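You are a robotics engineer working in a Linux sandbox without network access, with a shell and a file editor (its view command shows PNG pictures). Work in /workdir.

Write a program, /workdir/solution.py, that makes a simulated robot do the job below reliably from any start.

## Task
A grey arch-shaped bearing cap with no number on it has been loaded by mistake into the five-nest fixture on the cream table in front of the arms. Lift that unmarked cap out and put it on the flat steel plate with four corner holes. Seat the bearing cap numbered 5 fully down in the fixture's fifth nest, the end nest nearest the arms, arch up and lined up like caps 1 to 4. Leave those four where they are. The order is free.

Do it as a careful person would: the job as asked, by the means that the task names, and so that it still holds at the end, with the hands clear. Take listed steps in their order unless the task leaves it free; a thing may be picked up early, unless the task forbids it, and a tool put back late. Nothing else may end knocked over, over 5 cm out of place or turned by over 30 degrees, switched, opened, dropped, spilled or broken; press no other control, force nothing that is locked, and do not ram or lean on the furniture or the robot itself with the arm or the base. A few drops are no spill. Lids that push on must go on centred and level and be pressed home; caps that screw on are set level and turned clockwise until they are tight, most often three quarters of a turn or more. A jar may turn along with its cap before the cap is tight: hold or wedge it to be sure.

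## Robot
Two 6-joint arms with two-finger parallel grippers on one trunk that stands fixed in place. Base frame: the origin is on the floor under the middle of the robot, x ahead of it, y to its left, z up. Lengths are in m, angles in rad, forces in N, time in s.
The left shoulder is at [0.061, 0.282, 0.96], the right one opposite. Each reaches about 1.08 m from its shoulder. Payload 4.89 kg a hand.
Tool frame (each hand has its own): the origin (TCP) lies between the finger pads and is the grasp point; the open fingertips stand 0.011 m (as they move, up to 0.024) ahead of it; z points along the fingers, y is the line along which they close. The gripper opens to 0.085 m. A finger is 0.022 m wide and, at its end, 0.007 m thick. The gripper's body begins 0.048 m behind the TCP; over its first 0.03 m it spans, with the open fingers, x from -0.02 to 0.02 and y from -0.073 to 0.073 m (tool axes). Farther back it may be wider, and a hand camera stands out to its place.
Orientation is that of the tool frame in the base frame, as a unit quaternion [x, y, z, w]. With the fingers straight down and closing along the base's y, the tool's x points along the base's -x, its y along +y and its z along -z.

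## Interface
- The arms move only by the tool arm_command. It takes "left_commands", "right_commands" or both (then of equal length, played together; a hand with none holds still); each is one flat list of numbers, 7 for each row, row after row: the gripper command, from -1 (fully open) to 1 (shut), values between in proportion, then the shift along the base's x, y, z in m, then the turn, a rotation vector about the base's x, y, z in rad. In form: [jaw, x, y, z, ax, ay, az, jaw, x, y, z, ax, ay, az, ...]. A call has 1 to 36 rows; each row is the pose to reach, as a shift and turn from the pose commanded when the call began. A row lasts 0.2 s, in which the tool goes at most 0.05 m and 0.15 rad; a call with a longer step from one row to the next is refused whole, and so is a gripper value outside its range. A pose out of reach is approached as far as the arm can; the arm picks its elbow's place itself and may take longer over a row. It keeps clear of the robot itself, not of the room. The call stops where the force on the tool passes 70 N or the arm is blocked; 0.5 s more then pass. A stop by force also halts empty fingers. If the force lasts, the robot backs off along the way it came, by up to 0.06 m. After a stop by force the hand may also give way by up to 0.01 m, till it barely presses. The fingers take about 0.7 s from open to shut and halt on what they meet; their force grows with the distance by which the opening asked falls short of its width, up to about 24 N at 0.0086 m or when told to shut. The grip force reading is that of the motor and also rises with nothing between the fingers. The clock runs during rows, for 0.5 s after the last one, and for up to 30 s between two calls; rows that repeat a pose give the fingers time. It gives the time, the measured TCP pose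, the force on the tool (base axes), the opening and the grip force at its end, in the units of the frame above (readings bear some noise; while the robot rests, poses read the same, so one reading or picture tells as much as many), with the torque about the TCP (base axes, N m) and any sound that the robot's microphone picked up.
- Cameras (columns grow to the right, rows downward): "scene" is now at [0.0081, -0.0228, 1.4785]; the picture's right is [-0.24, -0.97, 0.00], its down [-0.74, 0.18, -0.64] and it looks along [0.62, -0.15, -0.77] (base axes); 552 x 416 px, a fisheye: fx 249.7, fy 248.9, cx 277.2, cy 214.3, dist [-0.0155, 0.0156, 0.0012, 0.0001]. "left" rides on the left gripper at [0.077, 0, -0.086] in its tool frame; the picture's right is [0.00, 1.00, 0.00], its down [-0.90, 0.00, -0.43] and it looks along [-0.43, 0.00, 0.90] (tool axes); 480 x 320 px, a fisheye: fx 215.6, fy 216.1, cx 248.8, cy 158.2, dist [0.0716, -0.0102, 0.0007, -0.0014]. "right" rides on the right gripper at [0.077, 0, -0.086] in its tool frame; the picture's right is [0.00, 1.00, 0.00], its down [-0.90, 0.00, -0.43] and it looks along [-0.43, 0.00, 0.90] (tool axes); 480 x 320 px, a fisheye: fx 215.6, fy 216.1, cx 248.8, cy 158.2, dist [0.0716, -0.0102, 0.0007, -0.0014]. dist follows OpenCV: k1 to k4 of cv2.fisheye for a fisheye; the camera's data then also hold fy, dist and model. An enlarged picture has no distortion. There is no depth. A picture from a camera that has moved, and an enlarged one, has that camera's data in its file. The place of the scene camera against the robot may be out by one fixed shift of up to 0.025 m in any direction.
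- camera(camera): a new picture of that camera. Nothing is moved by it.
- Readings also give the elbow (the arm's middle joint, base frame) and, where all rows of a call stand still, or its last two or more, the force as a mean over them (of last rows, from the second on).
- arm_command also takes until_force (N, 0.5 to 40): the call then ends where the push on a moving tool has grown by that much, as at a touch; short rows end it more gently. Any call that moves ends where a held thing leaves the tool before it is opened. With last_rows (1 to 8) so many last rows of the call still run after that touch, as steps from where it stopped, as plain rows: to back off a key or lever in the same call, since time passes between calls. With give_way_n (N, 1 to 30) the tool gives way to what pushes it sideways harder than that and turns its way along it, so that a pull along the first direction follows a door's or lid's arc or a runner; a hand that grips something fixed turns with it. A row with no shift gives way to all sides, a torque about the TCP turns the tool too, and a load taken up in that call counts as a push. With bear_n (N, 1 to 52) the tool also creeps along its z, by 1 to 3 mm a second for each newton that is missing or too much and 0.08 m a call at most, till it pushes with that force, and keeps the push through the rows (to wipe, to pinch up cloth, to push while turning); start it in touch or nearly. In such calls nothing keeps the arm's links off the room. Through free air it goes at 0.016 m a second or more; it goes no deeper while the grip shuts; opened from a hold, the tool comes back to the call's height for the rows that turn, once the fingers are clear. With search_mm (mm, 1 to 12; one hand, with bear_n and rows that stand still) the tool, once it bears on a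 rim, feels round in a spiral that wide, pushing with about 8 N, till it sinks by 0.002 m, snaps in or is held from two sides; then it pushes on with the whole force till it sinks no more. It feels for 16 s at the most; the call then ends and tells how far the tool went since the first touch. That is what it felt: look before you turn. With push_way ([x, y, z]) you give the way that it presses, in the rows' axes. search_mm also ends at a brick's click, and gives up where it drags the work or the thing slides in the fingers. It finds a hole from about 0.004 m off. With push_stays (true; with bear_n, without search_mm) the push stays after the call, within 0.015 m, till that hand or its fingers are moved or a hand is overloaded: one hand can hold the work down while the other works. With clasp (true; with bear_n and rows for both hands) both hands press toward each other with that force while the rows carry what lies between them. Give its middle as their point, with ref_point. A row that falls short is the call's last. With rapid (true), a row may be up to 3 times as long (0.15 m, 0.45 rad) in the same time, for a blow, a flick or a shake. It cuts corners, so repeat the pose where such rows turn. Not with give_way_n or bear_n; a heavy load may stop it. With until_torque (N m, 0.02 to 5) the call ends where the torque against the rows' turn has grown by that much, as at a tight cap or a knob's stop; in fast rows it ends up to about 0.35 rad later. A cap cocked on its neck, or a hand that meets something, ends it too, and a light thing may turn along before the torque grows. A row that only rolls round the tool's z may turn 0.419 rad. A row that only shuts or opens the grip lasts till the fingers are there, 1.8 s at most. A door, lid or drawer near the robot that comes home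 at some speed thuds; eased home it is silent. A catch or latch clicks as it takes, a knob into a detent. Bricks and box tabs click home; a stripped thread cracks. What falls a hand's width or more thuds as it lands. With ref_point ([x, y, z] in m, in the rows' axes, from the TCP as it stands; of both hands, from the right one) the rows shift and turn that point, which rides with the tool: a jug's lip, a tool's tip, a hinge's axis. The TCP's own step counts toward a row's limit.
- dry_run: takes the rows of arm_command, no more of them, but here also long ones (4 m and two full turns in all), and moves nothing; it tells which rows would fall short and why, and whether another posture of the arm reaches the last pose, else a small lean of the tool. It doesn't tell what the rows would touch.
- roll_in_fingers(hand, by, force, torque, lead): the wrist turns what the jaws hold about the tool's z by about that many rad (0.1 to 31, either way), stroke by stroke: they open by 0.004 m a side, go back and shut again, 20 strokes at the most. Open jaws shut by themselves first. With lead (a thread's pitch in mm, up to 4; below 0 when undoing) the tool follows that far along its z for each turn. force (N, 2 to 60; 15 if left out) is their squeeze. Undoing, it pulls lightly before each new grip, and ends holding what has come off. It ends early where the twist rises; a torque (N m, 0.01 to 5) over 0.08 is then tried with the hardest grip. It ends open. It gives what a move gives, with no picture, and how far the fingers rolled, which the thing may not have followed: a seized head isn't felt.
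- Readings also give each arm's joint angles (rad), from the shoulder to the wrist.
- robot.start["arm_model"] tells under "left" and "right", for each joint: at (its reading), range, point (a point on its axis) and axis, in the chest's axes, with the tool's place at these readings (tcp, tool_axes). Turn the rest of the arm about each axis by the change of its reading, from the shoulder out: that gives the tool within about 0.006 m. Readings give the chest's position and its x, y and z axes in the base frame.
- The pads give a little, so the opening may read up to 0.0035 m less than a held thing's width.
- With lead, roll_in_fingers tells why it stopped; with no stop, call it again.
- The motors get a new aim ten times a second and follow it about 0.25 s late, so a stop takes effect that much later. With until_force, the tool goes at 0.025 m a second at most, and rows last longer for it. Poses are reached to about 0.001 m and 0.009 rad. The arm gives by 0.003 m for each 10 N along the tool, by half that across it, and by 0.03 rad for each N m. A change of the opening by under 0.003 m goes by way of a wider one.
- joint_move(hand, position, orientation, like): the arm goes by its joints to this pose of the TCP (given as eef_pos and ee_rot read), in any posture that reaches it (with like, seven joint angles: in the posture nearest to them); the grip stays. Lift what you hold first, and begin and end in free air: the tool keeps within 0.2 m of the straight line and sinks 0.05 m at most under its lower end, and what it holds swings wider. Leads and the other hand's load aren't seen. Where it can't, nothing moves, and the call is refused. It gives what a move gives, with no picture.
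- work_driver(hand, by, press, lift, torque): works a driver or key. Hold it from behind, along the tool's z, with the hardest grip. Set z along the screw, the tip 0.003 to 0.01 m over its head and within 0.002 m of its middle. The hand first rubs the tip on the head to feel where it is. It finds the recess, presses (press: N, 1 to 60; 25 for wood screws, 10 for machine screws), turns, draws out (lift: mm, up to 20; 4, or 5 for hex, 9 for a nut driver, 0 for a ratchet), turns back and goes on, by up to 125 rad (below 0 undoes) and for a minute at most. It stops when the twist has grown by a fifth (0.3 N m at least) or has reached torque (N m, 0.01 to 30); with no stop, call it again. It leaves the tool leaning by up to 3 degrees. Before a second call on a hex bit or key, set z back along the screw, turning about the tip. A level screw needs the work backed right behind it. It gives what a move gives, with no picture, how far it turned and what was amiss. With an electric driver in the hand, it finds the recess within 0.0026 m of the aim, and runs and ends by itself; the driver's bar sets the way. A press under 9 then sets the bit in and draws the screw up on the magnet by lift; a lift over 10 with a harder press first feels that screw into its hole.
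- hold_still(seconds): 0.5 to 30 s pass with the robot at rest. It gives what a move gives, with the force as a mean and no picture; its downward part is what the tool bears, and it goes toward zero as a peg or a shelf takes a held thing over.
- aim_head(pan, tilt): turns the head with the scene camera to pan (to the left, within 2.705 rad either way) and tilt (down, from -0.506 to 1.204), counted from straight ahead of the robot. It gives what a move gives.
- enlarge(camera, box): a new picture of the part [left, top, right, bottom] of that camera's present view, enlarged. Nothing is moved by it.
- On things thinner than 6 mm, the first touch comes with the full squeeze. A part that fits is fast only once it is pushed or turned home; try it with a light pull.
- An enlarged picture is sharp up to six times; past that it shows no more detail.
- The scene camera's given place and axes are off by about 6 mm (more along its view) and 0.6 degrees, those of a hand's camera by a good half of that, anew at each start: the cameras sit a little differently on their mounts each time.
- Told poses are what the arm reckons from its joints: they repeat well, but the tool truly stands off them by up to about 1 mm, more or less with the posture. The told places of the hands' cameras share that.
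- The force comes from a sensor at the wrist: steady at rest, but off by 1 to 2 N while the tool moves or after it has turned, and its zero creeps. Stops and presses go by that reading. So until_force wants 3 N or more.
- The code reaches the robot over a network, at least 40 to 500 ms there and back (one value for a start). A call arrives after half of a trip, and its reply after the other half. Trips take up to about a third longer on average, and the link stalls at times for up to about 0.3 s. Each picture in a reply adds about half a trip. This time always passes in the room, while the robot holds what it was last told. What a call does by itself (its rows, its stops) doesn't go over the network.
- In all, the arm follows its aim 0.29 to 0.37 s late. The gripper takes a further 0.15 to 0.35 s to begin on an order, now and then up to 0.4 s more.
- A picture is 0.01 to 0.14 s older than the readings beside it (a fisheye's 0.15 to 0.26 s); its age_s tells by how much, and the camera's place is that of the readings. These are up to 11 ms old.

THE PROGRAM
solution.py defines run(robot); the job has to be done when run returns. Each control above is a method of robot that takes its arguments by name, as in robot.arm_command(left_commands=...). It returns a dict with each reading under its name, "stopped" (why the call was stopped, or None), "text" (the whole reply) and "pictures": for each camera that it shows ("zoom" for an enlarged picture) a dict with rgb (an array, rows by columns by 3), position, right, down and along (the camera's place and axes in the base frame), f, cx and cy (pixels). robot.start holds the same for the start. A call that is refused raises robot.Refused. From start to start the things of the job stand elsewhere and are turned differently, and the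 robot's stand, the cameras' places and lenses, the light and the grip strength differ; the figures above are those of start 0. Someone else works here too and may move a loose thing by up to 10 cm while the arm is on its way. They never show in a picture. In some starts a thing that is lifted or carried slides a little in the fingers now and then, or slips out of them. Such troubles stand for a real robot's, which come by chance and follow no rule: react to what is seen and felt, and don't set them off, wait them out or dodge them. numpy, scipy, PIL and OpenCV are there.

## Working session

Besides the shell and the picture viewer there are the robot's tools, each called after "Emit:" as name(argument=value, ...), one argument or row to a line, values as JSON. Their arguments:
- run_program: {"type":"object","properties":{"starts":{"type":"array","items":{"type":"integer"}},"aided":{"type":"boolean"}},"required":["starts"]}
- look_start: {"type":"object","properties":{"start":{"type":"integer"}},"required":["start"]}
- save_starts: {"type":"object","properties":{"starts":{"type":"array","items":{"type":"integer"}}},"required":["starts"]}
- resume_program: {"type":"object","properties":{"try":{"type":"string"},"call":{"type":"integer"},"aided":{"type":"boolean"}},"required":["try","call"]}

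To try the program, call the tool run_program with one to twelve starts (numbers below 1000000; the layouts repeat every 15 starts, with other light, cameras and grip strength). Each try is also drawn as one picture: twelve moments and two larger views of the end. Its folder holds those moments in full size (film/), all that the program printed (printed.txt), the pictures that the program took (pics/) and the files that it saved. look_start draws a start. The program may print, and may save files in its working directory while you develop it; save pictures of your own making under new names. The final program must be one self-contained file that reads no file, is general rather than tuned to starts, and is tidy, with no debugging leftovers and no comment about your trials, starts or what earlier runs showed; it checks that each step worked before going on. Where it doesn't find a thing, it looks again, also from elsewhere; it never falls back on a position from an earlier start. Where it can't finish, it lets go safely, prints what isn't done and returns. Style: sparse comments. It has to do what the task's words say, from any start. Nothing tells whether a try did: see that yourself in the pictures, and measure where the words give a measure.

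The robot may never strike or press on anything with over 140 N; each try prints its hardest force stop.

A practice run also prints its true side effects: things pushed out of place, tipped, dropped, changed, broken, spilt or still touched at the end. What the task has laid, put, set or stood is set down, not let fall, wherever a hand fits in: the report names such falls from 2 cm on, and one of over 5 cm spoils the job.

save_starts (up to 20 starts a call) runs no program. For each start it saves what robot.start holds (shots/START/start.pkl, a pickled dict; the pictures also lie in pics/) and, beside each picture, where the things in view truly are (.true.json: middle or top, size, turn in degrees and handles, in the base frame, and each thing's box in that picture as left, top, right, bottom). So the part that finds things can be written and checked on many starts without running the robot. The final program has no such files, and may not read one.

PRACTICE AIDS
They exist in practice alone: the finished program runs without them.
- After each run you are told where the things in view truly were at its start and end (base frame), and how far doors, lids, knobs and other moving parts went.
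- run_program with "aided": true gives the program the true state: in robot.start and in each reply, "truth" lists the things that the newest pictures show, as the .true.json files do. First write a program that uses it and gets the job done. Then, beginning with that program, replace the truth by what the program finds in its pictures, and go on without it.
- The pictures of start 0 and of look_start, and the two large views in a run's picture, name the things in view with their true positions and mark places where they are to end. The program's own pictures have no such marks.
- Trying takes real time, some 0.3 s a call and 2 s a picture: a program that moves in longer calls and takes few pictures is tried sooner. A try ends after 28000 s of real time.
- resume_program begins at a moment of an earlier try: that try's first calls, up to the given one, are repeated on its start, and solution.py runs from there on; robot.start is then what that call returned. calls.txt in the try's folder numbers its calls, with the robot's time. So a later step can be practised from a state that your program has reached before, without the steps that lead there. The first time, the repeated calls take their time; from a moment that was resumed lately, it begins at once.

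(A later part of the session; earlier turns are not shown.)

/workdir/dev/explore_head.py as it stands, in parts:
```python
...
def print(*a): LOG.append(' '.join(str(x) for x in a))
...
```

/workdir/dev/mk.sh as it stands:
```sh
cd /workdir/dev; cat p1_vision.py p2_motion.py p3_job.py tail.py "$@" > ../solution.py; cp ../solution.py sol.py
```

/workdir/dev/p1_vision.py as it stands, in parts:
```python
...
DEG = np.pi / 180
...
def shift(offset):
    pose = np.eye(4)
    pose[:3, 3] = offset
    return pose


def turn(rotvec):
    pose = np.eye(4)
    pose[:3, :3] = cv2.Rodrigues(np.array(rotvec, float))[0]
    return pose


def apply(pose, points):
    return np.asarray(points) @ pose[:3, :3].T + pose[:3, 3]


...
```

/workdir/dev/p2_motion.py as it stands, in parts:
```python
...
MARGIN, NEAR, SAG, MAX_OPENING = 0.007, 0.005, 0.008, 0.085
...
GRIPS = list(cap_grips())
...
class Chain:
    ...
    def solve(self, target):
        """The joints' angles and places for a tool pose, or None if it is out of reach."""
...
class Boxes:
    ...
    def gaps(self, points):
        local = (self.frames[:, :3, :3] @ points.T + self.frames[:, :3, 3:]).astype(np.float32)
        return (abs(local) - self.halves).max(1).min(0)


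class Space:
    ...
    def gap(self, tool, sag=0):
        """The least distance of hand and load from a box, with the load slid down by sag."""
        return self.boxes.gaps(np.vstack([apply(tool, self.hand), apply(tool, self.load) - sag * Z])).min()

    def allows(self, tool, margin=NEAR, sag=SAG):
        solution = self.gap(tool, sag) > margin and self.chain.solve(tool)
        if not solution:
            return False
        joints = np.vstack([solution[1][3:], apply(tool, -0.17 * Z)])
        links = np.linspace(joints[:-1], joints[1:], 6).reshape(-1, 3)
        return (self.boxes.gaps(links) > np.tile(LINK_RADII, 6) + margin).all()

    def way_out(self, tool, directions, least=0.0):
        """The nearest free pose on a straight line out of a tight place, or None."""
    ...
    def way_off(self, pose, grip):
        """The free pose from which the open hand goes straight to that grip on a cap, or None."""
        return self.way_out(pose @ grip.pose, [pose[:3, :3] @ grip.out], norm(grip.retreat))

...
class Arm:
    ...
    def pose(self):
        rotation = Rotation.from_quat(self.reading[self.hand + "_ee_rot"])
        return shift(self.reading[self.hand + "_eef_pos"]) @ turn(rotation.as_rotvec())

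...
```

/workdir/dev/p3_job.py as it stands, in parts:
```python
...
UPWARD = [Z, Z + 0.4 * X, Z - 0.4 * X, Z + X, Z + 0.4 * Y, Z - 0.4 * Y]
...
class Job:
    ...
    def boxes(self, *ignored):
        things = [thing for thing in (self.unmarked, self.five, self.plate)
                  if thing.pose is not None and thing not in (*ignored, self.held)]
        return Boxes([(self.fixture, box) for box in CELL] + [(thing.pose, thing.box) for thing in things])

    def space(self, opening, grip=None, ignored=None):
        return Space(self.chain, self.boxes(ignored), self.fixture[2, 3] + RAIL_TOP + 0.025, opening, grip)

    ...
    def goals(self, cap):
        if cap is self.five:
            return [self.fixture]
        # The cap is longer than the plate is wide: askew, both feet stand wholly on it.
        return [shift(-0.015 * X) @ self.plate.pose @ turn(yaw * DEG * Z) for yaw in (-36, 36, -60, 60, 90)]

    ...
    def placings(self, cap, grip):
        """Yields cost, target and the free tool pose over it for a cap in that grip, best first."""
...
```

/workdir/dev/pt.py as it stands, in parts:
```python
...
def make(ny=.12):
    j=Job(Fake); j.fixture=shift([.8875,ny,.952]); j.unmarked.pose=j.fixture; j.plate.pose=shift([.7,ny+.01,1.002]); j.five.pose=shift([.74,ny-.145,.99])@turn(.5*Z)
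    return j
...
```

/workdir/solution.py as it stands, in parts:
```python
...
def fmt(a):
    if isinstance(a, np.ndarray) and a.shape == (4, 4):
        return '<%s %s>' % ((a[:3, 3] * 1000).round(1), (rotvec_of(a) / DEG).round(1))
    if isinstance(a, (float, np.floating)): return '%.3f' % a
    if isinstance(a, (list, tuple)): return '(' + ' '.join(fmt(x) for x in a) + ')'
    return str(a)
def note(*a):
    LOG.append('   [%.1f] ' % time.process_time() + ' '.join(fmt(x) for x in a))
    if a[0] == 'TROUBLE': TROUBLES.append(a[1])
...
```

```bash
cd /workdir/dev; cat p1_vision.py; cat tail.py drop.py d1.py
```

```text
"""Swaps the unmarked bearing cap in the fifth nest for cap 5, with the left arm."""
import itertools
from collections import namedtuple
from functools import lru_cache

import cv2
import numpy as np
from numpy.lib.stride_tricks import sliding_window_view
from numpy.linalg import inv, norm
from scipy.spatial.transform import Rotation

X, Y, Z = np.eye(3)
DEG = np.pi / 180

# Part sizes. A cap's frame lies under its middle: x across, y along, z up.
CAP_HEIGHT, BORE, BOSS_Y, BOSS_HEIGHT = 0.058, 0.0264, 0.0437, 0.0467
NEST_PITCH = 0.093


# Poses are 4 x 4 matrices.

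def shift(offset):
    pose = np.eye(4)
    pose[:3, 3] = offset
    return pose


def turn(rotvec):
    pose = np.eye(4)
    pose[:3, :3] = cv2.Rodrigues(np.array(rotvec, float))[0]
    return pose


def apply(pose, points):
    return np.asarray(points) @ pose[:3, :3].T + pose[:3, 3]


def rotvec_of(pose):
    return Rotation.from_matrix(pose[:3, :3]).as_rotvec()


def angle_between(first, second):
    return norm(rotvec_of(inv(first) @ second))


def placed_at(pose, position):
    return shift(position - pose[:3, 3]) @ pose


def steps_along(poses, length, angle):
    """Poses after the first, on straight lines through the others, in steps of at most that size."""
    for start, end in zip(poses, poses[1:]):
        way, rotvec = (end - start)[:3, 3], rotvec_of(inv(start) @ end)
        count = int(max(norm(way) / length, norm(rotvec) / angle)) + 1
        for share in np.arange(1, count + 1) / count:
            yield shift(share * way) @ start @ turn(share * rotvec)


def unit(vectors):
    return vectors / (norm(vectors, axis=-1, keepdims=True) + 1e-12)


def corners(xs, ys, zs):
    return np.array(list(itertools.product(xs, ys, zs)), float)


# Edge models

class Shape:
    """Points on a part's edges.

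    Flanks are lines on round faces, seen only as outlines. Plain lines lie on flat faces, where
    no edge may show. Both come with their face's normal.
    """

    def __init__(self, lines, flanks=(), plain=(), solid=None, spacing=0.003):
        rows = []
        for line, normal in [(line, np.zeros(3)) for line in lines] + list(flanks):
            line = np.asarray(line, float)
            steps = np.diff(line, axis=0)
            ends = np.r_[0, np.cumsum(norm(steps, axis=1))]
            count = max(1, round(ends[-1] / spacing))
            for at in (np.arange(count) + 0.5) * ends[-1] / count:
                i = np.searchsorted(ends, at) - 1
                rows.append([line[i] + unit(steps[i]) * (at - ends[i]), unit(steps[i]), normal])
        self.points, self.tangents, self.normals = np.array(rows).transpose(1, 0, 2)
        self.middle = (self.points.min(0) + self.points.max(0)) / 2
        self.solid = solid
        self.plain = Shape([], plain, solid=solid) if plain else None

    def seen_from(self, eye, face_on=False):
        rays = unit(eye - self.points)
        across = norm(np.cross(rays, self.tangents), axis=1)
        slant = (rays * self.normals).sum(1)
        seen = np.flatnonzero(slant > 0.4 if face_on else (abs(slant) < 0.13 * across) & (across > 0.3))
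        if self.solid:
            depths = np.geomspace(0.002, 0.11, 10)[:, None, None]
            seen = seen[~self.solid(self.points[seen] + depths * rays[seen]).any(0)]
        return self.points[seen], self.tangents[seen]


def arc(middle, radius, first=X, second=Y, span=(0, 360)):
    angles = np.linspace(*span, 25)[:, None] * DEG
    return np.asarray(middle) + radius * (np.cos(angles) * first + np.sin(angles) * second)


def outline(middle, half_x, half_y, radius=0.0):
    bends = [arc(np.add(middle, [sx * (half_x - radius), sy * (half_y - radius), 0]), radius,
                 span=(90 * i, 90 * i + 90))
             for i, (sx, sy) in enumerate([(1, 1), (-1, 1), (-1, -1), (1, -1)])]
    return np.vstack(bends + [bends[0][:1]])


def inside_cap(points, margin=-0.0002):
    x, y, z = abs(points[..., 0]), abs(points[..., 1]), points[..., 2]
    web = (x < 0.0108 + margin) & (np.hypot(y, z - CAP_HEIGHT + 0.05) < 0.05 + margin)
    boss = np.hypot(np.maximum(x - 0.007, 0), np.maximum(abs(y - BOSS_Y) - 0.007, 0))
    boss = (boss < 0.005 + margin) & (z < BOSS_HEIGHT + margin)
    return (z > -margin) & (np.hypot(y, z) > BORE - margin) & (web | boss)


def cap_edges():
    lines, flanks, plain = [], [], []
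    for side in (-1, 1):
        boss = side * BOSS_Y * Y
        lines += [arc(boss + 0.0485 * Z, radius) for radius in (0.0055, 0.0113)]
        lines += [outline(boss + z * Z, 0.0123, 0.0123, 0.005) for z in (0, BOSS_HEIGHT)]
        lines += [arc([side * 0.0108, 0, CAP_HEIGHT - 0.05], 0.05, Y, Z, (52, 128))]
        lines += [arc(side * 0.0116 * X, radius, Y, Z, (3, 177)) for radius in (BORE, 0.033)]
        for normal in arc(np.zeros(3), 1, span=(7.5, 367.5))[:-1]:
            foot = boss + 0.007 * np.sign(normal) + 0.005 * normal
            flanks.append(([foot, foot + BOSS_HEIGHT * Z], normal))
        plain += [(corners([0.0123 * face], [side * y], heights), face * X) for face in (-1, 1)
                  for y, heights in ((0.022, (0.03, 0.047)), (0.04, (0.005, 0.04)), (0.047, (0.005, 0.04)))]
        plain += [(corners([-0.008, 0.008], [side * y], [0]), -Z) for y in (0.035, 0.052)]
    return lines, flanks, plain


def nest_edges():
    screws = [arc(at, 0.0045) for at in corners([-0.016, 0.016], [-0.0655, 0.0655], [0.021])]
    blocks = [outline(at, 0.006, 0.011)
              for at in corners([-0.02, 0.02], [-0.046, 0.046], [0.015])]
    stops = [outline([0, y, 0.015], 0.026, 0.007) for y in (-0.0655, 0.0655)]
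    return screws + blocks + stops + [corners([x], [-0.035, 0.035], [-0.002]) for x in (-0.026, 0.026)]


def fixture_shape():
    offsets = [i * NEST_PITCH * X for i in range(5)]
    lines = [line + at for at in offsets for line in cap_edges()[0] + nest_edges()[:4]]

    def solid(points):
        nearest = np.clip(np.round(points[..., :1] / NEST_PITCH), 0, 4)
        return inside_cap(points - nearest * NEST_PITCH * X)
    return Shape(lines + nest_edges()[4:], solid=solid, spacing=0.005)


CAP = Shape(*cap_edges(), inside_cap)
ROUGH_CAP = Shape(*cap_edges(), inside_cap, 0.007)
FIXTURE = fixture_shape()
PLATE = Shape([outline(np.zeros(3), 0.075, 0.055, 0.012)]
              + [arc(at, 0.0035) for at in corners([-0.063, 0.063], [-0.043, 0.043], [0])],
              plain=[(corners([-0.055, 0.055], [y], [0]), Z) for y in (-0.045, -0.02, 0.02, 0.045)])


def fingertip(opening):
    """How far the fingertips stand ahead of the TCP."""
    return np.sqrt(0.0575 ** 2 - (opening / 2 - 0.0055) ** 2) - 0.033


def pad_shape(opening):
    tip = fingertip(opening)
    return Shape([corners([0.0112], side * (opening / 2 + np.array([0.0019, 0.0069])),
                          [tip - 0.0388, tip - 0.0048])[[0, 1, 3, 2, 0]] for side in (-1, 1)], spacing=0.001)


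def gripper_parts(opening):
    """The gripper as convex blocks of eight corners each, in the tool frame."""
    half, tip = opening / 2, fingertip(opening)
    knuckle = 0.056 + 0.2 * opening
    finger = [(0.011, [(half, tip), (half + 0.007, tip),
                       (half, tip - 0.038), (half + 0.011, tip - 0.038)]),
              (0.014, [(half + 0.002, tip - 0.036), (half + 0.031, tip - 0.044),
                       (knuckle - 0.015, -0.072), (knuckle, -0.072)]),
              (0.02, [(half + 0.003, tip - 0.038), (half + 0.015, tip - 0.038),
                      (0.009, -0.075), (0.02, -0.075)])]
    parts = [np.array([(x, side * y, z) for x in (-width, width) for y, z in section])
             for side in (-1, 1) for width, section in finger]
    return parts + [corners([-0.016, 0.016], [-0.036, 0.036], [-0.08, -0.055]),
                    corners([-0.035, 0.035], [-0.038, 0.038], [-0.2, -0.08]),
                    corners([-0.058, -0.03], [-0.018, 0.018], [-0.112, -0.068]),
                    corners([0.064, 0.101], [-0.014, 0.014], [-0.116, -0.08])]


# Vision

def edge_field(image):
    """Direction of sharp edges, angle doubled, times a strength from 0 to 1; and the slope."""
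    smooth = cv2.GaussianBlur(image, (0, 0), 1.0)
    gx, gy = (cv2.Scharr(smooth, cv2.CV_32F, *order) / 32 for order in ((1, 0), (0, 1)))
    field = np.dstack([(gx * gx - gy * gy).sum(2), (2 * gx * gy).sum(2)]) / 3
    power = np.hypot(field[..., 0], field[..., 1]) + 1e-6
    slope = np.sqrt(power)
    sharp = cv2.morphologyEx(slope, cv2.MORPH_TOPHAT, np.ones((7, 7), np.uint8)) ** 2
    floor = np.maximum((0.003 * smooth.sum(2) + 0.3) ** 2, 4 * np.percentile(power, 35))
    return (field * (sharp / (sharp + floor) / power)[..., None]).astype(np.float32), slope


def doubled(normals):
    return np.stack([normals[:, 0] ** 2 - normals[:, 1] ** 2, 2 * normals[:, 0] * normals[:, 1]], 1)


def rarity(directions):
    """Weights that let each edge direction count alike, so that parallel lines match nothing."""
    return 1 / ((np.maximum(directions @ directions.T, 0) ** 6).sum(1) + 2)


def sample(image, pixels):
    return cv2.remap(image, pixels.astype(np.float32), None, cv2.INTER_LINEAR,
                     borderMode=cv2.BORDER_REPLICATE)


def camera_pose(picture):
    pose = shift(picture["position"])
    axes = np.column_stack([picture["right"], picture["down"], picture["along"]])
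    pose[:3, :3] = Rotation.from_matrix(axes).as_matrix()
    return pose


def project(lens, camera, points):
    local = (points - camera[:3, 3]) @ camera[:3, :3]
    if lens.get("model") == "fisheye":
        radius = norm(local[..., :2], axis=-1) + 1e-12
        angle = np.arctan2(radius, local[..., 2])
        scale = angle * np.polyval([*lens["dist"][::-1], 1], angle ** 2) / radius
    else:
        scale = 1 / np.maximum(local[..., 2], 0.005)
    focal = [lens["f"], lens.get("fy", lens["f"])]
    return local[..., :2] * scale[..., None] * focal + [lens["cx"], lens["cy"]]


def zoom_box(lens, camera, point, radius):
    size = np.array(np.shape(lens["rgb"])[1::-1])
    half = min(lens["f"] * np.arctan(radius / norm(point - camera[:3, 3])), size.min() / 2 - 2)
    middle = np.clip(project(lens, camera, point), half + 1, size - half - 1)
    return [int(value) for value in (*(middle - int(half)), *(middle + int(half)))]


class View:
    def __init__(self, picture, correction=np.eye(4)):
        self.picture = picture
        self.pose = camera_pose(picture) @ correction
        self.eye = self.pose[:3, 3]
        self.image = np.asarray(picture["rgb"], np.float32)
        self.field, self.slope = edge_field(self.image)
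        self.clear = np.zeros(self.slope.shape, np.uint8)
        self.clear[3:-3, 3:-3] = 1

    def project(self, points):
        return project(self.picture, self.pose, points)

    def frames(self, points):
        pixels = self.project(points)
        return ((pixels > 0) & (pixels < self.clear.shape[::-1])).all(-1)

    def cover(self, block):
        points = (block[:, None] + block[None]).reshape(-1, 3) / 2
        hull = cv2.convexHull(self.project(points).round().astype(np.int32))
        cv2.fillConvexPoly(self.clear, hull, 0)
        cv2.polylines(self.clear, [hull], True, 0, 3)

    def match(self, shape, pose, slack):
        """Pairs the shape's edges with the picture's: d(offset)/d(pose), offset, weight, direction."""
        points, tangents = shape.seen_from(apply(inv(pose), self.eye))
        pixels = self.project(apply(pose, points))
        clear = sample(self.clear, pixels[None])[0] > 0
        if not clear.any():
            return np.zeros((0, 6)), np.zeros(0), np.zeros(0), np.zeros((0, 2))
        points, tangents, pixels = points[clear], tangents[clear], pixels[clear]
        motion = (self.project(apply(pose, points[:, None] + 1e-5 * np.eye(3)))
                  - pixels[:, None]) / 1e-5
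        normals = unit(np.einsum("na,nab->nb", tangents, motion))[:, ::-1] * [1, -1]
        across = np.einsum("nab,nb->na", motion, normals)
        scale = np.median(norm(across, axis=1))
        sigma = max(slack * scale, 0.9)
        steps = np.arange(-np.ceil(5 * sigma), np.ceil(5 * sigma) + 1) / 2
        probes = pixels[:, None] + steps[:, None] * normals[:, None]
        before, slope, after = (sample(self.slope, probes + d * normals[:, None]) for d in (-1, 0, 1))
        crest = np.clip(1 - abs(after - before) / np.maximum(2 * slope - before - after, 1e-9) / 2, 0, 1)
        aligned = np.einsum("nsc,nc->ns", sample(self.field, probes), doubled(normals))
        votes = crest * np.maximum(aligned, 0) ** 2 * np.exp(-0.5 * (steps / sigma) ** 2) / 2
        total = votes.sum(1)
        offsets = votes @ steps / (total + 1e-9) / scale
        rows = np.hstack([across, np.cross(points, across)]) / scale
        return rows, offsets, np.minimum(2 * total, 1), doubled(normals)

    def support(self, shape, pose):
        """How well the picture bears the pose out, from 0 to 1."""
        _, _, found, directions = self.match(shape, pose, 0.0003)
        shares = rarity(directions)
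        score = shares @ found / max(shares.sum(), 3.5)
        if shape.plain:
            points = apply(pose, shape.plain.seen_from(apply(inv(pose), self.eye), face_on=True)[0])
            if len(points):
                pixels = self.project(points)[None]
                clear = sample(self.clear, pixels)[0]
                score *= 1 - (sample(self.field, pixels)[0] ** 2).sum(1) @ clear / (clear.sum() + 5)
        return float(score)


FREE = np.array([0.03, 0.03, 0.03, 0.6, 0.6, 0.6])
LEVEL = np.array([0.03, 0.03, 0.03, 1e-6, 1e-6, 0.6])
ON_MOUNT = np.array([0.03, 0.03, 0.03, 0.002, 0.002, 0.02])


def fit(views, shape, pose, freedom, slack=0.0015, rounds=14):
    """Draws the shape onto the pictures' edges. Gives the support and the pose."""
    for width in np.geomspace(slack, 0.0003, rounds):
        matches = zip(*(view.match(shape, pose, width) for view in views))
        rows, offsets, weights, _ = map(np.concatenate, matches)
        weighted = rows.T * weights
        step = np.linalg.solve(weighted @ rows + np.diag((0.01 / freedom) ** 2), weighted @ offsets)
        pose = pose @ shift(1.5 * step[:3]) @ turn(1.5 * step[3:])
    return np.mean([view.support(shape, pose) for view in views]), pose


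def best_fit(views, shape, poses, freedom, slack=0.002):
    """The best of the fits from these poses, jolted until it gets no better."""
    jolts = np.diag([0.004, 0.004, 0.007, 0.12, 0.12, 0.08])[freedom >= 0.03]
    best = 0, None
    for _ in range(5):
        fits = [fit(views, shape, pose, freedom, slack) for pose in poses]
        last, best = best, max([best, *fits], key=lambda item: item[0])
        if best[0] < last[0] + 0.01:
            break
        poses = [best[1] @ shift(shape.middle + jolt[:3]) @ turn(jolt[3:]) @ shift(-shape.middle)
                 for jolt in (np.zeros(6), *jolts, *-jolts)]
    return best


def scan(view, shape, stances, spots, reach, cell):
    """Slides the shape in each stance about each spot. Gives likely poses, best first."""
    slide = int(reach / cell)
    size = int(1.5 * norm(shape.points - shape.middle, axis=1).max() / cell)
    ticks = np.arange(-slide - size, slide + size + 1, 0.5) * cell
    found = []
    for spot in spots:
        level = spot + ticks[None, :, None] * X + ticks[:, None, None] * Y
        field = edge_field(sample(view.image, view.project(level)))[0]
        field *= sample(view.clear, view.project(level))[..., None]
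        field = cv2.GaussianBlur(field, (0, 0), 1.6)[::2, ::2]
        field -= 0.7 * cv2.GaussianBlur(field, (0, 0), 4)
        windows = sliding_window_view(field.transpose(2, 0, 1).copy(), (2 * slide + 1,) * 2, (1, 2))
        for stance in stances:
            pose = shift(spot) @ stance @ shift(-shape.middle)
            points, tangents = shape.seen_from(apply(inv(pose), view.eye))
            rays = apply(pose, np.stack([points, points + 1e-4 * tangents])) - view.eye
            flat = (view.eye - spot)[:2] + rays[..., :2] * (spot[2] - view.eye[2]) / rays[..., 2:]
            columns, rows = np.clip((flat[0] / cell).round().astype(int) + size, 0, 2 * size).T
            directions = -doubled(unit(flat[1] - flat[0]))
            shares = np.sqrt(rarity(directions))
            wanted = (directions.T * shares / shares.sum() ** 0.6).astype(np.float32)
            scores = np.tensordot(wanted, windows[:, rows, columns], 2)
            row, column = np.unravel_index(scores.argmax(), scores.shape)
            stride = cell * (1 - stance[2, 3] / (view.eye[2] - spot[2]))
            offset = stride * np.array([column - slide, row - slide, 0])
            found.append((scores.max(), shift(offset) @ pose))
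    return [pose for _, pose in sorted(found, key=lambda item: -item[0])]


def distinct(poses, count):
    """The first poses that differ from each other; a half turn about z is no difference."""
    kept, keys = [], np.zeros((0, 15))
    for pose in poses:
        key = np.r_[pose[:3, 3], 0.02 * pose[:3, 2], 0.03 * np.outer(pose[:3, 1], pose[:3, 1]).ravel()]
        if not (norm((keys - key) * np.r_[1, 1, 0.3, np.ones(12)], axis=1) < 0.009).any():
            kept.append(pose)
            keys = np.vstack([keys, key])
        if len(kept) == count:
            break
    return kept


def yaws(limit, step):
    return [turn(angle * DEG * Z) for angle in np.arange(-limit, limit, step)]


def resting(shape, turns):
    """Stances in which the turned shape rests on a floor SCAN_HEIGHT under the scanned level."""
    return [shift((-apply(rotation, shape.points - shape.middle)[:, 2].min() - SCAN_HEIGHT) * Z) @ rotation
            for rotation in turns]


SCAN_HEIGHT = 0.02
STANDING = resting(ROUGH_CAP, yaws(90, 4))
FALLEN = resting(ROUGH_CAP, [yaw @ turn(pitch * DEG * X) @ turn(roll * DEG * Y) for yaw in yaws(90, 7)
                             for pitch in (-14, 0, 14) for roll in range(-180, 180, 15)])


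import json, time, traceback, pickle
np.set_printoptions(precision=4, suppress=True, linewidth=200)
LOG = []; TROUBLES = []
def fmt(a):
    if isinstance(a, np.ndarray) and a.shape == (4, 4):
        return '<%s %s>' % ((a[:3, 3] * 1000).round(1), (rotvec_of(a) / DEG).round(1))
    if isinstance(a, (float, np.floating)): return '%.3f' % a
    if isinstance(a, (list, tuple)): return '(' + ' '.join(fmt(x) for x in a) + ')'
    return str(a)
def note(*a):
    LOG.append('   [%.1f] ' % time.process_time() + ' '.join(fmt(x) for x in a))
    if a[0] == 'TROUBLE': TROUBLES.append(a[1])
class Rec:
    def __init__(s, robot): s.robot = robot; s.start = robot.start; s.Refused = robot.Refused; s.n = 0; s.log = []
    def __getattr__(s, name):
        def f(**kw):
            r = getattr(s.robot, name)(**kw); s.n += 1
            s.log.append(dict(n=s.n, call=name, **{k: v for k, v in r.items() if k not in ('pictures',)}))
            if 'left_commands' in kw:
                LOG.append('%d t%.1f rows %d %s at %s F %s w %.4f %s' % (s.n, r['time_s'], len(kw['left_commands']) // 7, kw.get('until_force', ''), r['left_eef_pos'], r['left_force'], r['left_width'], (r['stopped'] or '')[:75] + ('OUT OF REACH' if 'out of reach' in r['text'] else '')))
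            else: LOG.append('%d %s %s' % (s.n, name, kw.get('box', '')))
            return r
        return f
_run = run
def run(robot):
    robot = Rec(robot)
    try: _run(robot)
    except Exception: print(traceback.format_exc()[-900:])
    finally:
        if TROUBLES: print('; '.join('%s x%d' % (k, len(list(g))) for k, g in itertools.groupby(TROUBLES)))
        json.dump(robot.log, open('log.json', 'w')); open('out.txt', 'w').write('\n'.join(LOG) + '\n')
        json.dump({k: v for k, v in robot.start.items() if k != 'pictures'}, open('start.json', 'w'))


def drop(job, cap, x, y, z, vx, yaw=0):
    job.locate(cap); job.pick(cap)
    g = job.grip; flip = turn(np.pi * Z) if cap.pose[0, 0] < 0 else np.eye(4)
    at = job.fixture @ shift([x, y, z]) @ turn(yaw * DEG * Z) @ flip @ g.pose
    start = shift(-vx * 0.4 * X) @ at
    job.travel([placed_at(start, [start[0, 3], start[1, 3], max(start[2, 3], job.fixture[2, 3] + .12)])])
    job.arm.move([start], .05)
    rows = [v for i in range(1, 5) for v in (1. if i < 2 else -.3, vx * .2 * min(i, 3), 0., 0., 0., 0., 0.)]
    job.arm.reading = job.robot.arm_command(left_commands=rows); job.arm.opening = .055
    cap.pose = job.arm.pose @ inv(g.pose); cap.dropped = True; job.held = job.grip = None
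def _run(robot):
    job = Job(robot); job.survey(); job.bring_home(job.unmarked)
    confirm = job.confirm; seen = []
    def spy(thing, views, pose=None):
        ok = confirm(thing, views, pose)
        if ok and thing is job.five:
            L = inv(job.fixture) @ thing.pose; k = np.r_[apply(L, CAP.middle) * 1000, L[:3, 2] * 10, (np.arctan2(L[0, 1], L[1, 1]) / DEG + 90) % 180 - 90].round().astype(int)
            if not seen or abs(k - seen[-1]).max() > 3: seen.append(k)
        return ok
    job.confirm = spy
    for d in DROPS(robot):
        try: drop(job, job.five, *d)
        except Trouble as t: TROUBLES.append('early: ' + str(t))
        seen.clear(); n = robot.n; note('DROP', d)
        res = job.bring_home(job.five)
        print(n, np.round(d, 3).tolist(), 'OK' if res is None else 'FAIL', ' '.join(','.join(map(str, k)) for k in seen), [t[-22:] for t, _ in itertools.groupby(TROUBLES)]); TROUBLES.clear()
        if res: break
DROPS=lambda r:[(-.095,0,.06,-.1),(-.106,0,.062,.1),(-.075,0,.05,.12),(-.06,0,.05,-.12),(-.04,0,.04,.12),(-.108,-.11,.0,0)]
```

```bash
cd /workdir; sed -n '/DROP/,$p' runs/012_start14/out.txt | cut -c1-220 | head -90; cat dev/pt.py; cat dev/sn.py; cat dev/ed.py
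```

```text
   [19.8] DROP (-0.095 0 0.060 -0.100)
43 t87.3 rows 4  at [0.7921, 0.1519, 1.1427] F [0.1, 0.1, -1.6] w 0.0556 
44 t89.1 rows 2  at [0.7921, 0.1518, 1.1427] F [0.4, -0.5, -1.8] w 0.0852 
45 enlarge [143, 52, 355, 264]
   [20.3] confirm cap 5 (0.220) <[ 770.3   97.1 1049.5] [-29.3   9.9   1.7]>
46 t90.9 rows 2  at [0.7979, 0.1524, 1.1521] F [0.1, 0.3, -0.9] w 0.0852 
47 enlarge [141, 51, 355, 265]
   [21.6] search cap 5 45 0.297 <[730.1  59.2 983.6] [-12.3  -4.8 -89.9]>
   [35.6] search cap 5 1872 0.526 <[765.1 120.2 940.3] [-0.7 70.7 -0.4]>
48 t107.9 rows 4  at [0.8149, 0.1528, 1.09] F [0.6, 0.7, -0.7] w 0.0852 
49 enlarge [156, 66, 340, 250]
   [36.1] confirm cap 5 (0.528 0.581) <[764.9 120.3 940.5] [-0.4 71.  -0.2]>
   [36.1] home? cap 5 <[-122.3    0.3  -11.4] [-0.5 71.   0. ]>
   [36.2] grip inf None
   [36.8] nudge (-0.012 0 0.036) 0 25 0 [ 0.0279 -0.0001  0.    ]
50 t111.5 rows 2  at [0.815, 0.1527, 1.0901] F [0.4, 0.8, -0.3] w 0.0000 
51 t113.3 rows 5  at [0.7949, 0.1207, 1.0234] F [0.8, 0.1, -0.4] w 0.0000 
52 t116.1 rows 11 5 at [0.7959, 0.1206, 0.9867] F [-0.6, -0.4, 1.0] w 0.0000 stopped in row 11 (left hand): the force on the tool changed by as much as 
53 t118.5 rows 8  at [0.8239, 0.1208, 0.9871] F [1.1, -0.4, 6.3] w 0.0000 
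54 t121.0 rows 9 20 at [0.8231, 0.1211, 1.0191] F [0.0, -0.4, -0.8] w 0.0000 
   [36.9] TROUBLE the fingers have no room round cap 5
55 t123.7 rows 5  at [0.8013, 0.1513, 1.05] F [-1.4, -0.6, 0.0] w 0.0000 
56 t126.8 rows 2  at [0.8012, 0.1525, 1.0506] F [-1.3, -0.4, 0.7] w 0.0852 
57 enlarge [142, 52, 354, 264]
   [37.5] confirm cap 5 (0.816) <[792.8 121.3 962.8] [  0.9 109.9  -0.5]>
   [37.5] home? cap 5 <[-94.5   1.3  11. ] [  0.7 109.9  -0.4]>
   [38.2] grip inf None
   [41.3] nudge (-0.012 0 0.036) 0 25 0 [0.008 0.    0.   ]
58 t133.5 rows 2  at [0.8012, 0.1525, 1.0506] F [-1.2, -0.1, 0.6] w 0.0000 
59 t135.3 rows 5  at [0.83, 0.1211, 1.0212] F [-0.3, 0.2, -0.1] w 0.0000 
60 t138.0 rows 11 5 at [0.8306, 0.121, 0.9846] F [0.4, -0.3, 0.9] w 0.0000 stopped in row 10 (left hand): the force on the tool changed by as much as 
61 t139.6 rows 4  at [0.838, 0.1207, 0.9822] F [-1.6, -0.5, 7.8] w 0.0000 
62 t142.3 rows 10 20 at [0.8392, 0.1214, 1.0167] F [0.5, 0.0, -0.8] w 0.0000 
   [41.3] TROUBLE the fingers have no room round cap 5
63 t144.1 rows 5  at [0.8086, 0.1527, 1.0545] F [-0.9, -0.5, -0.4] w 0.0000 
64 t146.3 rows 2  at [0.8087, 0.153, 1.0547] F [-0.7, -0.4, 0.2] w 0.0852 
65 enlarge [143, 51, 355, 263]
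   [41.7] confirm cap 5 (0.801) <[792.5 121.4 962.9] [  0.9 109.9  -0.6]>
   [41.7] home? cap 5 <[-94.8   1.5  11. ] [  0.7 109.9  -0.5]>
   [42.3] grip inf None
   [45.1] nudge (-0.012 0 0.036) 0 25 0 [0.008 0.    0.   ]
66 t152.4 rows 2  at [0.8087, 0.1529, 1.0547] F [-0.6, -0.4, 0.7] w 0.0000 
67 t154.2 rows 5  at [0.8304, 0.1212, 1.0212] F [0.1, -0.3, -0.1] w 0.0000 
68 t157.0 rows 11 5 at [0.8306, 0.1213, 0.985] F [0.1, 0.7, 0.7] w 0.0000 stopped in row 11 (left hand): the force on the tool changed by as much as 
69 t158.6 rows 4  at [0.8378, 0.1212, 0.9821] F [-1.6, -0.1, 9.3] w 0.0000 
70 t161.3 rows 10 20 at [0.8396, 0.1213, 1.0165] F [0.6, 0.1, -1.1] w 0.0000 
   [45.1] TROUBLE the fingers have no room round cap 5
71 t163.3 rows 5  at [0.8075, 0.1537, 1.0546] F [-1.0, -0.6, -0.2] w 0.0000 
72 t165.5 rows 2  at [0.8075, 0.1537, 1.0546] F [-1.4, -0.8, 0.1] w 0.0852 
73 enlarge [142, 51, 354, 263]
   [45.5] confirm cap 5 (0.806) <[792.6 121.3 962.7] [  0.9 109.8  -0.6]>
   [45.5] home? cap 5 <[-94.7   1.4  10.8] [  0.7 109.8  -0.4]>
   [46.2] grip inf None
   [49.1] nudge (-0.012 0 0.036) 0 25 0 [0.008 0.    0.   ]
74 t171.8 rows 2  at [0.8075, 0.1537, 1.0546] F [-1.4, -0.1, 0.5] w 0.0000 
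75 t173.6 rows 5  at [0.8312, 0.121, 1.0208] F [0.0, 0.1, 0.0] w 0.0000 
76 t176.3 rows 11 5 at [0.831, 0.121, 0.9848] F [0.2, 0.0, 1.3] w 0.0000 stopped in row 10 (left hand): the force on the tool changed by as much as 
77 t177.8 rows 4  at [0.8378, 0.1206, 0.9823] F [-1.3, -0.3, 8.6] w 0.0000 
78 t180.6 rows 10 20 at [0.8389, 0.1216, 1.0175] F [0.4, -0.1, -0.1] w 0.0000 
   [49.1] TROUBLE the fingers have no room round cap 5
79 t182.4 rows 5  at [0.8079, 0.1527, 1.0541] F [-0.6, -0.7, 0.6] w 0.0000 
80 t184.6 rows 2  at [0.8081, 0.1527, 1.0538] F [-0.8, -0.5, 1.2] w 0.0852 
81 enlarge [142, 52, 354, 264]
   [49.5] confirm cap 5 (0.811) <[792.8 121.4 962.8] [  0.9 109.8  -0.7]>
   [49.5] home? cap 5 <[-94.5   1.5  11. ] [  0.7 109.8  -0.5]>
   [50.1] grip inf None
   [52.8] nudge (-0.012 0 0.036) 0 25 0 [0.008 0.    0.   ]
82 t190.5 rows 2  at [0.8081, 0.1527, 1.0538] F [-1.0, -0.8, 0.8] w 0.0000 
83 t192.2 rows 5  at [0.831, 0.1215, 1.0211] F [1.0, 0.3, 0.2] w 0.0000 
84 t194.9 rows 11 5 at [0.8311, 0.1209, 0.9849] F [0.1, -1.0, 1.5] w 0.0000 stopped in row 10 (left hand): the force on the tool changed by as much as 
85 t196.5 rows 4  at [0.8384, 0.1213, 0.9818] F [-1.9, -1.0, 7.7] w 0.0000 
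86 t199.3 rows 10 20 at [0.8388, 0.1215, 1.0177] F [0.3, -0.2, -0.8] w 0.0000 
   [52.9] TROUBLE the fingers have no room round cap 5
87 t201.1 rows 5  at [0.8088, 0.152, 1.0546] F [-0.5, -0.3, 0.8] w 0.0000 
88 t203.1 rows 2  at [0.8086, 0.1524, 1.0547] F [-0.7, -0.3, 1.0] w 0.0848 
89 enlarge [142, 52, 354, 264]
   [53.3] confirm cap 5 (0.805) <[792.8 121.5 962.8] [  0.9 109.8  -0.7]>
   [53.3] home? cap 5 <[-94.5   1.6  11. ] [  0.7 109.8  -0.5]>
   [53.9] grip inf None
   [56.6] nudge (-0.012 0 0.036) 0 25 0 [0.008 0.    0.   ]
90 t209.4 rows 2  at [0.8086, 0.1524, 1.0547] F [-1.0, 0.0, 1.3] w 0.0000 
91 t211.1 rows 5  at [0.8308, 0.1217, 1.0206] F [0.6, 0.1, 0.2] w 0.0000 
92 t213.9 rows 11 5 at [0.8309, 0.121, 0.9848] F [0.4, 0.3, 0.9] w 0.0000 stopped in row 11 (left hand): the force on the tool changed by as much as 
93 t215.5 rows 4  at [0.8383, 0.1206, 0.9821] F [-1.8, -0.2, 7.6] w 0.0000 
94 t218.3 rows 10 20 at [0.8389, 0.1216, 1.0177] F [0.0, 0.4, -0.5] w 0.0000 
   [56.7] TROUBLE the fingers have no room round cap 5
95 t220.1 rows 5  at [0.8088, 0.1531, 1.0543] F [-0.3, -0.4, 0.1] w 0.0000 
96 t222.0 rows 2  at [0.8088, 0.1531, 1.0542] F [-0.4, -0.6, 0.1] w 0.0852 
97 enlarge [142, 52, 354, 264]
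   [57.1] confirm cap 5 (0.802) <[792.6 121.5 962.8] [  0.9 109.8  -0.7]>
from sol import *
import sol
class Fake:
    class Refused(Exception): pass
    start=pickle.load(open('../shots/0/start.pkl','rb'))
def make(ny=.12):
    j=Job(Fake); j.fixture=shift([.8875,ny,.952]); j.unmarked.pose=j.fixture; j.plate.pose=shift([.7,ny+.01,1.002]); j.five.pose=shift([.74,ny-.145,.99])@turn(.5*Z)
    return j
def show(j,cap):
    t=time.time(); c=j.choose_grip(cap); t=time.time()-t
    if c is None: print('none %.1fs'%t); return
    g,o,a=c; cost,target,above=next(j.placings(cap,g)); sp=j.space(g.width,g,cap); l=sp.way_out(cap.pose@g.pose,UPWARD)
    print('%.1fs'%t,g.width,o,fmt(cap.pose@g.pose),'cost',cost,fmt(target)); print('   ',fmt([p[:3,3] for p in [l]+(sp.route(l,above) or [])]))
if __name__=='__main__':
  for ny in (.12,.17):
    j=make(ny); show(j,j.unmarked); j.unmarked.pose=j.goals(j.unmarked)[0]
    for x,y,a in ((.74,-.145,.5),(.73,-.13,-.5),(.75,-.26,.5),(.75,-.26,-.5),(.66,-.15,1.2)):
        j.five.pose=shift([x,ny+y,.99])@turn(a*Z); show(j,j.five)
from vt import *
cols=int(sys.argv[1]); size=int(sys.argv[2]); ims=[]
for a in sys.argv[3:]:
    if '/' in a: r=Run(a); tag=a; continue
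    im=r.get(int(a))['rgb'].copy(); cv2.putText(im,tag+' '+a,(5,18),0,.6,(255,255,0),2); ims.append(im)
save('t.png',sheet(ims,cols,size or None))
class Ed:
    def __init__(s,f): s.f=f; s.s=open(f).read()
    def __call__(s,a,b):
        assert s.s.count(a)==1,(s.s.count(a),a)
        s.s=s.s.replace(a,b); open(s.f,'w').write(s.s)
    def between(s,a,b,new):
        i=s.s.index(a); j=s.s.index(b,i+1) if b else len(s.s)
        s.s=s.s[:i]+new+s.s[j:]; open(s.f,'w').write(s.s)
```

```bash
cd /workdir/dev; cat > fin.sh <<'E'
cd /workdir/dev; cat p1_vision.py p2_motion.py p3_job.py | grep -v "^ *note(" > ../solution.py; python3 -m py_compile ../solution.py; rm -rf ../__pycache__
E
sh mk.sh; cat > a.py <<'E'
from pt import *
j=make(.12); j.unmarked.pose=j.goals(j.unmarked)[0]
cap=j.five
cap.pose=j.fixture@shift([-.0945,.0013,.011])@turn(109.9*DEG*Y)
for grip in GRIPS:
    tool=cap.pose@grip.pose
    if tool[2,2]<-.3 and grip.width>.03:
        h=j.space(grip.width+.008,None,cap)
        g=h.gap(tool,SAG)
        if g>-0.004:
            pts=apply(tool,h.hand); k=h.boxes.gaps(pts).argmin()
            print(grip.width,round(grip.cost,1),fmt(inv(j.fixture)@tool),'gap %.1f'%(g*1000),(apply(inv(j.fixture),pts[k])*1000).round(),bool(j.chain.solve(tool)),h.allows(tool,.0013),h.way_off(cap.pose,grip) is not None, j.space(grip.width,grip,cap).way_out(tool,UPWARD) is not None, next(j.placings(cap,grip),[None])[0])
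E
python3 a.py; python3 sn.py 2 0 012/14 49 57
```

```text
0.033 3.4 <[-51.3   8.5   9.9] [112.8 123.1 -50.1]> gap -1.6 [-16.  40.  15.] True False False True 11.628577220118649
0.033 3.6 <[-49.5  11.4  14.8] [112.8 123.1 -50.1]> gap -1.4 [-25.  19.  -3.] True False False False 11.628577220118649
0.033 2.7 <[-50.8   5.   11.1] [-119.  -124.2   36.3]> gap -1.7 [-24.   4.  -2.] False False False False 11.661576217257211
0.033 2.9 <[-48.9   6.5  16.6] [-119.  -124.2   36.3]> gap -0.5 [-25.  -7.  -2.] False False False False 11.661576217257211
0.033 2.0 <[-50.7   1.3  11.6] [-116.5 -116.5   20.4]> gap -1.8 [-24. -10.  -2.] False False False False 11.695361599790855
0.033 2.2 <[-48.7   1.3  17.2] [-116.5 -116.5   20.4]> gap 0.3 [-26. -10.  -5.] False False False False 11.695361599790855
0.033 2.7 <[-50.8  -2.4  11.1] [-112.7 -108.     5.8]> gap -1.7 [-24.  -2.  -2.] False False False False 11.729635911389558
0.033 2.7 <[-50.8   5.   11.1] [ 112.7 -108.    -5.8]> gap -1.7 [-24.   4.  -2.] False False False False 11.44570458762607
0.033 2.9 <[-48.9  -3.9  16.6] [-112.7 -108.     5.8]> gap -1.3 [ -8. -87. 103.] False False False False 11.729635911389558
0.033 2.9 <[-48.9   6.5  16.6] [ 112.7 -108.    -5.8]> gap -0.5 [-25.  -7.  -2.] False False False False 11.44570458762607
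0.033 3.4 <[-51.3   8.5   9.9] [108.  -98.9   7.6]> gap -1.6 [-16.  40.  15.] True False False True 11.443800269840484
0.033 3.6 <[-49.5  11.4  14.8] [108.  -98.9   7.6]> gap -1.4 [-25.  19.  -3.] True False False False 11.443800269840484
0.034 5.4 <[-86.9  40.3  22.6] [164.5   0.  -73.1]> gap 1.8 [28. 54. 15.] False False False False None
0.034 5.6 <[-82.4  40.3  26.7] [164.5   0.  -73.1]> gap 3.5 [65. 54. 23.] False False False False 20.484983402110213
0.034 4.7 <[-93.4 -37.7  26.4] [  -0.  -174.1   -0. ]> gap 0.8 [-112.  -14.   44.] True False False True 20.46723398199723
0.034 4.7 <[-86.4 -37.7  23.9] [172.2   0.  -52.5]> gap 4.6 [-35. -87.  76.] False False False False 20.46698812625205
0.034 4.9 <[-92.8 -37.7  32.4] [  -0.  -174.1   -0. ]> gap 1.4 [-111.  -14.   50.] True True False True 20.46723398199723
0.034 4.9 <[-83.1 -37.7  28.9] [172.2   0.  -52.5]> gap 5.8 [-31. -87.  81.] False False False False 20.46698812625205
0.034 4.7 <[-93.4  40.3  26.4] [  -0.  -174.1   -0. ]> gap 0.8 [-112.   16.   44.] True False True True 20.50723398199723
0.034 4.7 <[-86.4  40.3  23.9] [172.2   0.  -52.5]> gap 8.3 [-90.  61.  -1.] False False False False 20.506988126252054
0.034 4.9 <[-92.8  40.3  32.4] [  -0.  -174.1   -0. ]> gap 1.4 [-111.   16.   50.] True True True True 20.50723398199723
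0.034 4.9 <[-83.1  40.3  28.9] [172.2   0.  -52.5]> gap 12.2 [-86.  61.   4.] False False False False 20.506988126252054
0.034 4.0 <[-86.5 -37.7  24.4] [  -0.  -160.1   -0. ]> gap 7.6 [-84. -59.  -0.] False False False False 20.45413707862076
0.034 4.0 <[-86.5 -37.7  24.4] [177.3   0.  -31.1]> gap 7.6 [-84. -17.  -0.] False False False False 20.453758951012453
0.034 4.2 <[-84.4 -37.7  30. ] [  -0.  -160.1   -0. ]> gap 10.3 [ 17. -76. 206.] False False False False 20.45413707862076
0.034 4.2 <[-84.4 -37.7  30. ] [177.3   0.  -31.1]> gap 10.3 [-16. -76. 218.] False False False False 20.453758951012453
0.034 4.0 <[-86.5  40.3  24.4] [  -0.  -160.1   -0. ]> gap 7.6 [-84.  19.  -0.] True True False False 20.494137078620764
0.034 4.0 <[-86.5  40.3  24.4] [177.3   0.  -31.1]> gap 7.6 [-84.  61.  -0.] False False False False 20.493758951012456
0.034 4.2 <[-84.4  40.3  30. ] [  -0.  -160.1   -0. ]> gap 13.3 [-82.  19.   5.] True True False False 20.494137078620764
0.034 4.2 <[-84.4  40.3  30. ] [177.3   0.  -31.1]> gap 13.3 [-82.  61.   5.] False False False False 20.493758951012456
0.034 4.7 <[-86.4 -37.7  23.9] [  -0.  -146.1   -0. ]> gap 4.6 [-35. -87.  76.] False False False False 20.446440412541858
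0.034 4.7 <[-93.4 -37.7  26.4] [179.8   0.   -9.3]> gap 0.8 [-112.  -14.   44.] True False False True 20.445933764300133
0.034 4.9 <[-83.1 -37.7  28.9] [  -0.  -146.1   -0. ]> gap 5.8 [-31. -87.  81.] False False False False 20.446440412541858
0.034 4.9 <[-92.8 -37.7  32.4] [179.8   0.   -9.3]> gap 1.4 [-111.  -14.   50.] True True False True 20.445933764300133
0.034 4.7 <[-86.4  40.3  23.9] [  -0.  -146.1   -0. ]> gap 8.3 [-90.  19.  -1.] False False False False 20.48644041254186
0.034 4.7 <[-93.4  40.3  26.4] [179.8   0.   -9.3]> gap 0.8 [-112.   64.   44.] False False False False 20.485933764300135
0.034 4.9 <[-83.1  40.3  28.9] [  -0.  -146.1   -0. ]> gap 12.2 [-86.  19.   4.] False False False False 20.48644041254186
0.034 4.9 <[-92.8  40.3  32.4] [179.8   0.   -9.3]> gap 1.4 [-111.   64.   50.] False False False False 20.485933764300135
0.034 5.4 <[-86.9  40.3  22.6] [  -0.  -132.1   -0. ]> gap 5.2 [ 2. 58. 25.] False False False False None
0.034 5.6 <[-82.4  40.3  26.7] [  -0.  -132.1   -0. ]> gap 9.2 [ 7. 49. 29.] False False False False 20.444562098479953
0.034 6.3 <[-82.7  40.3  23.6] [  -0.  -118.1   -0. ]> gap -2.0 [24. 40. 15.] False False False False None
```

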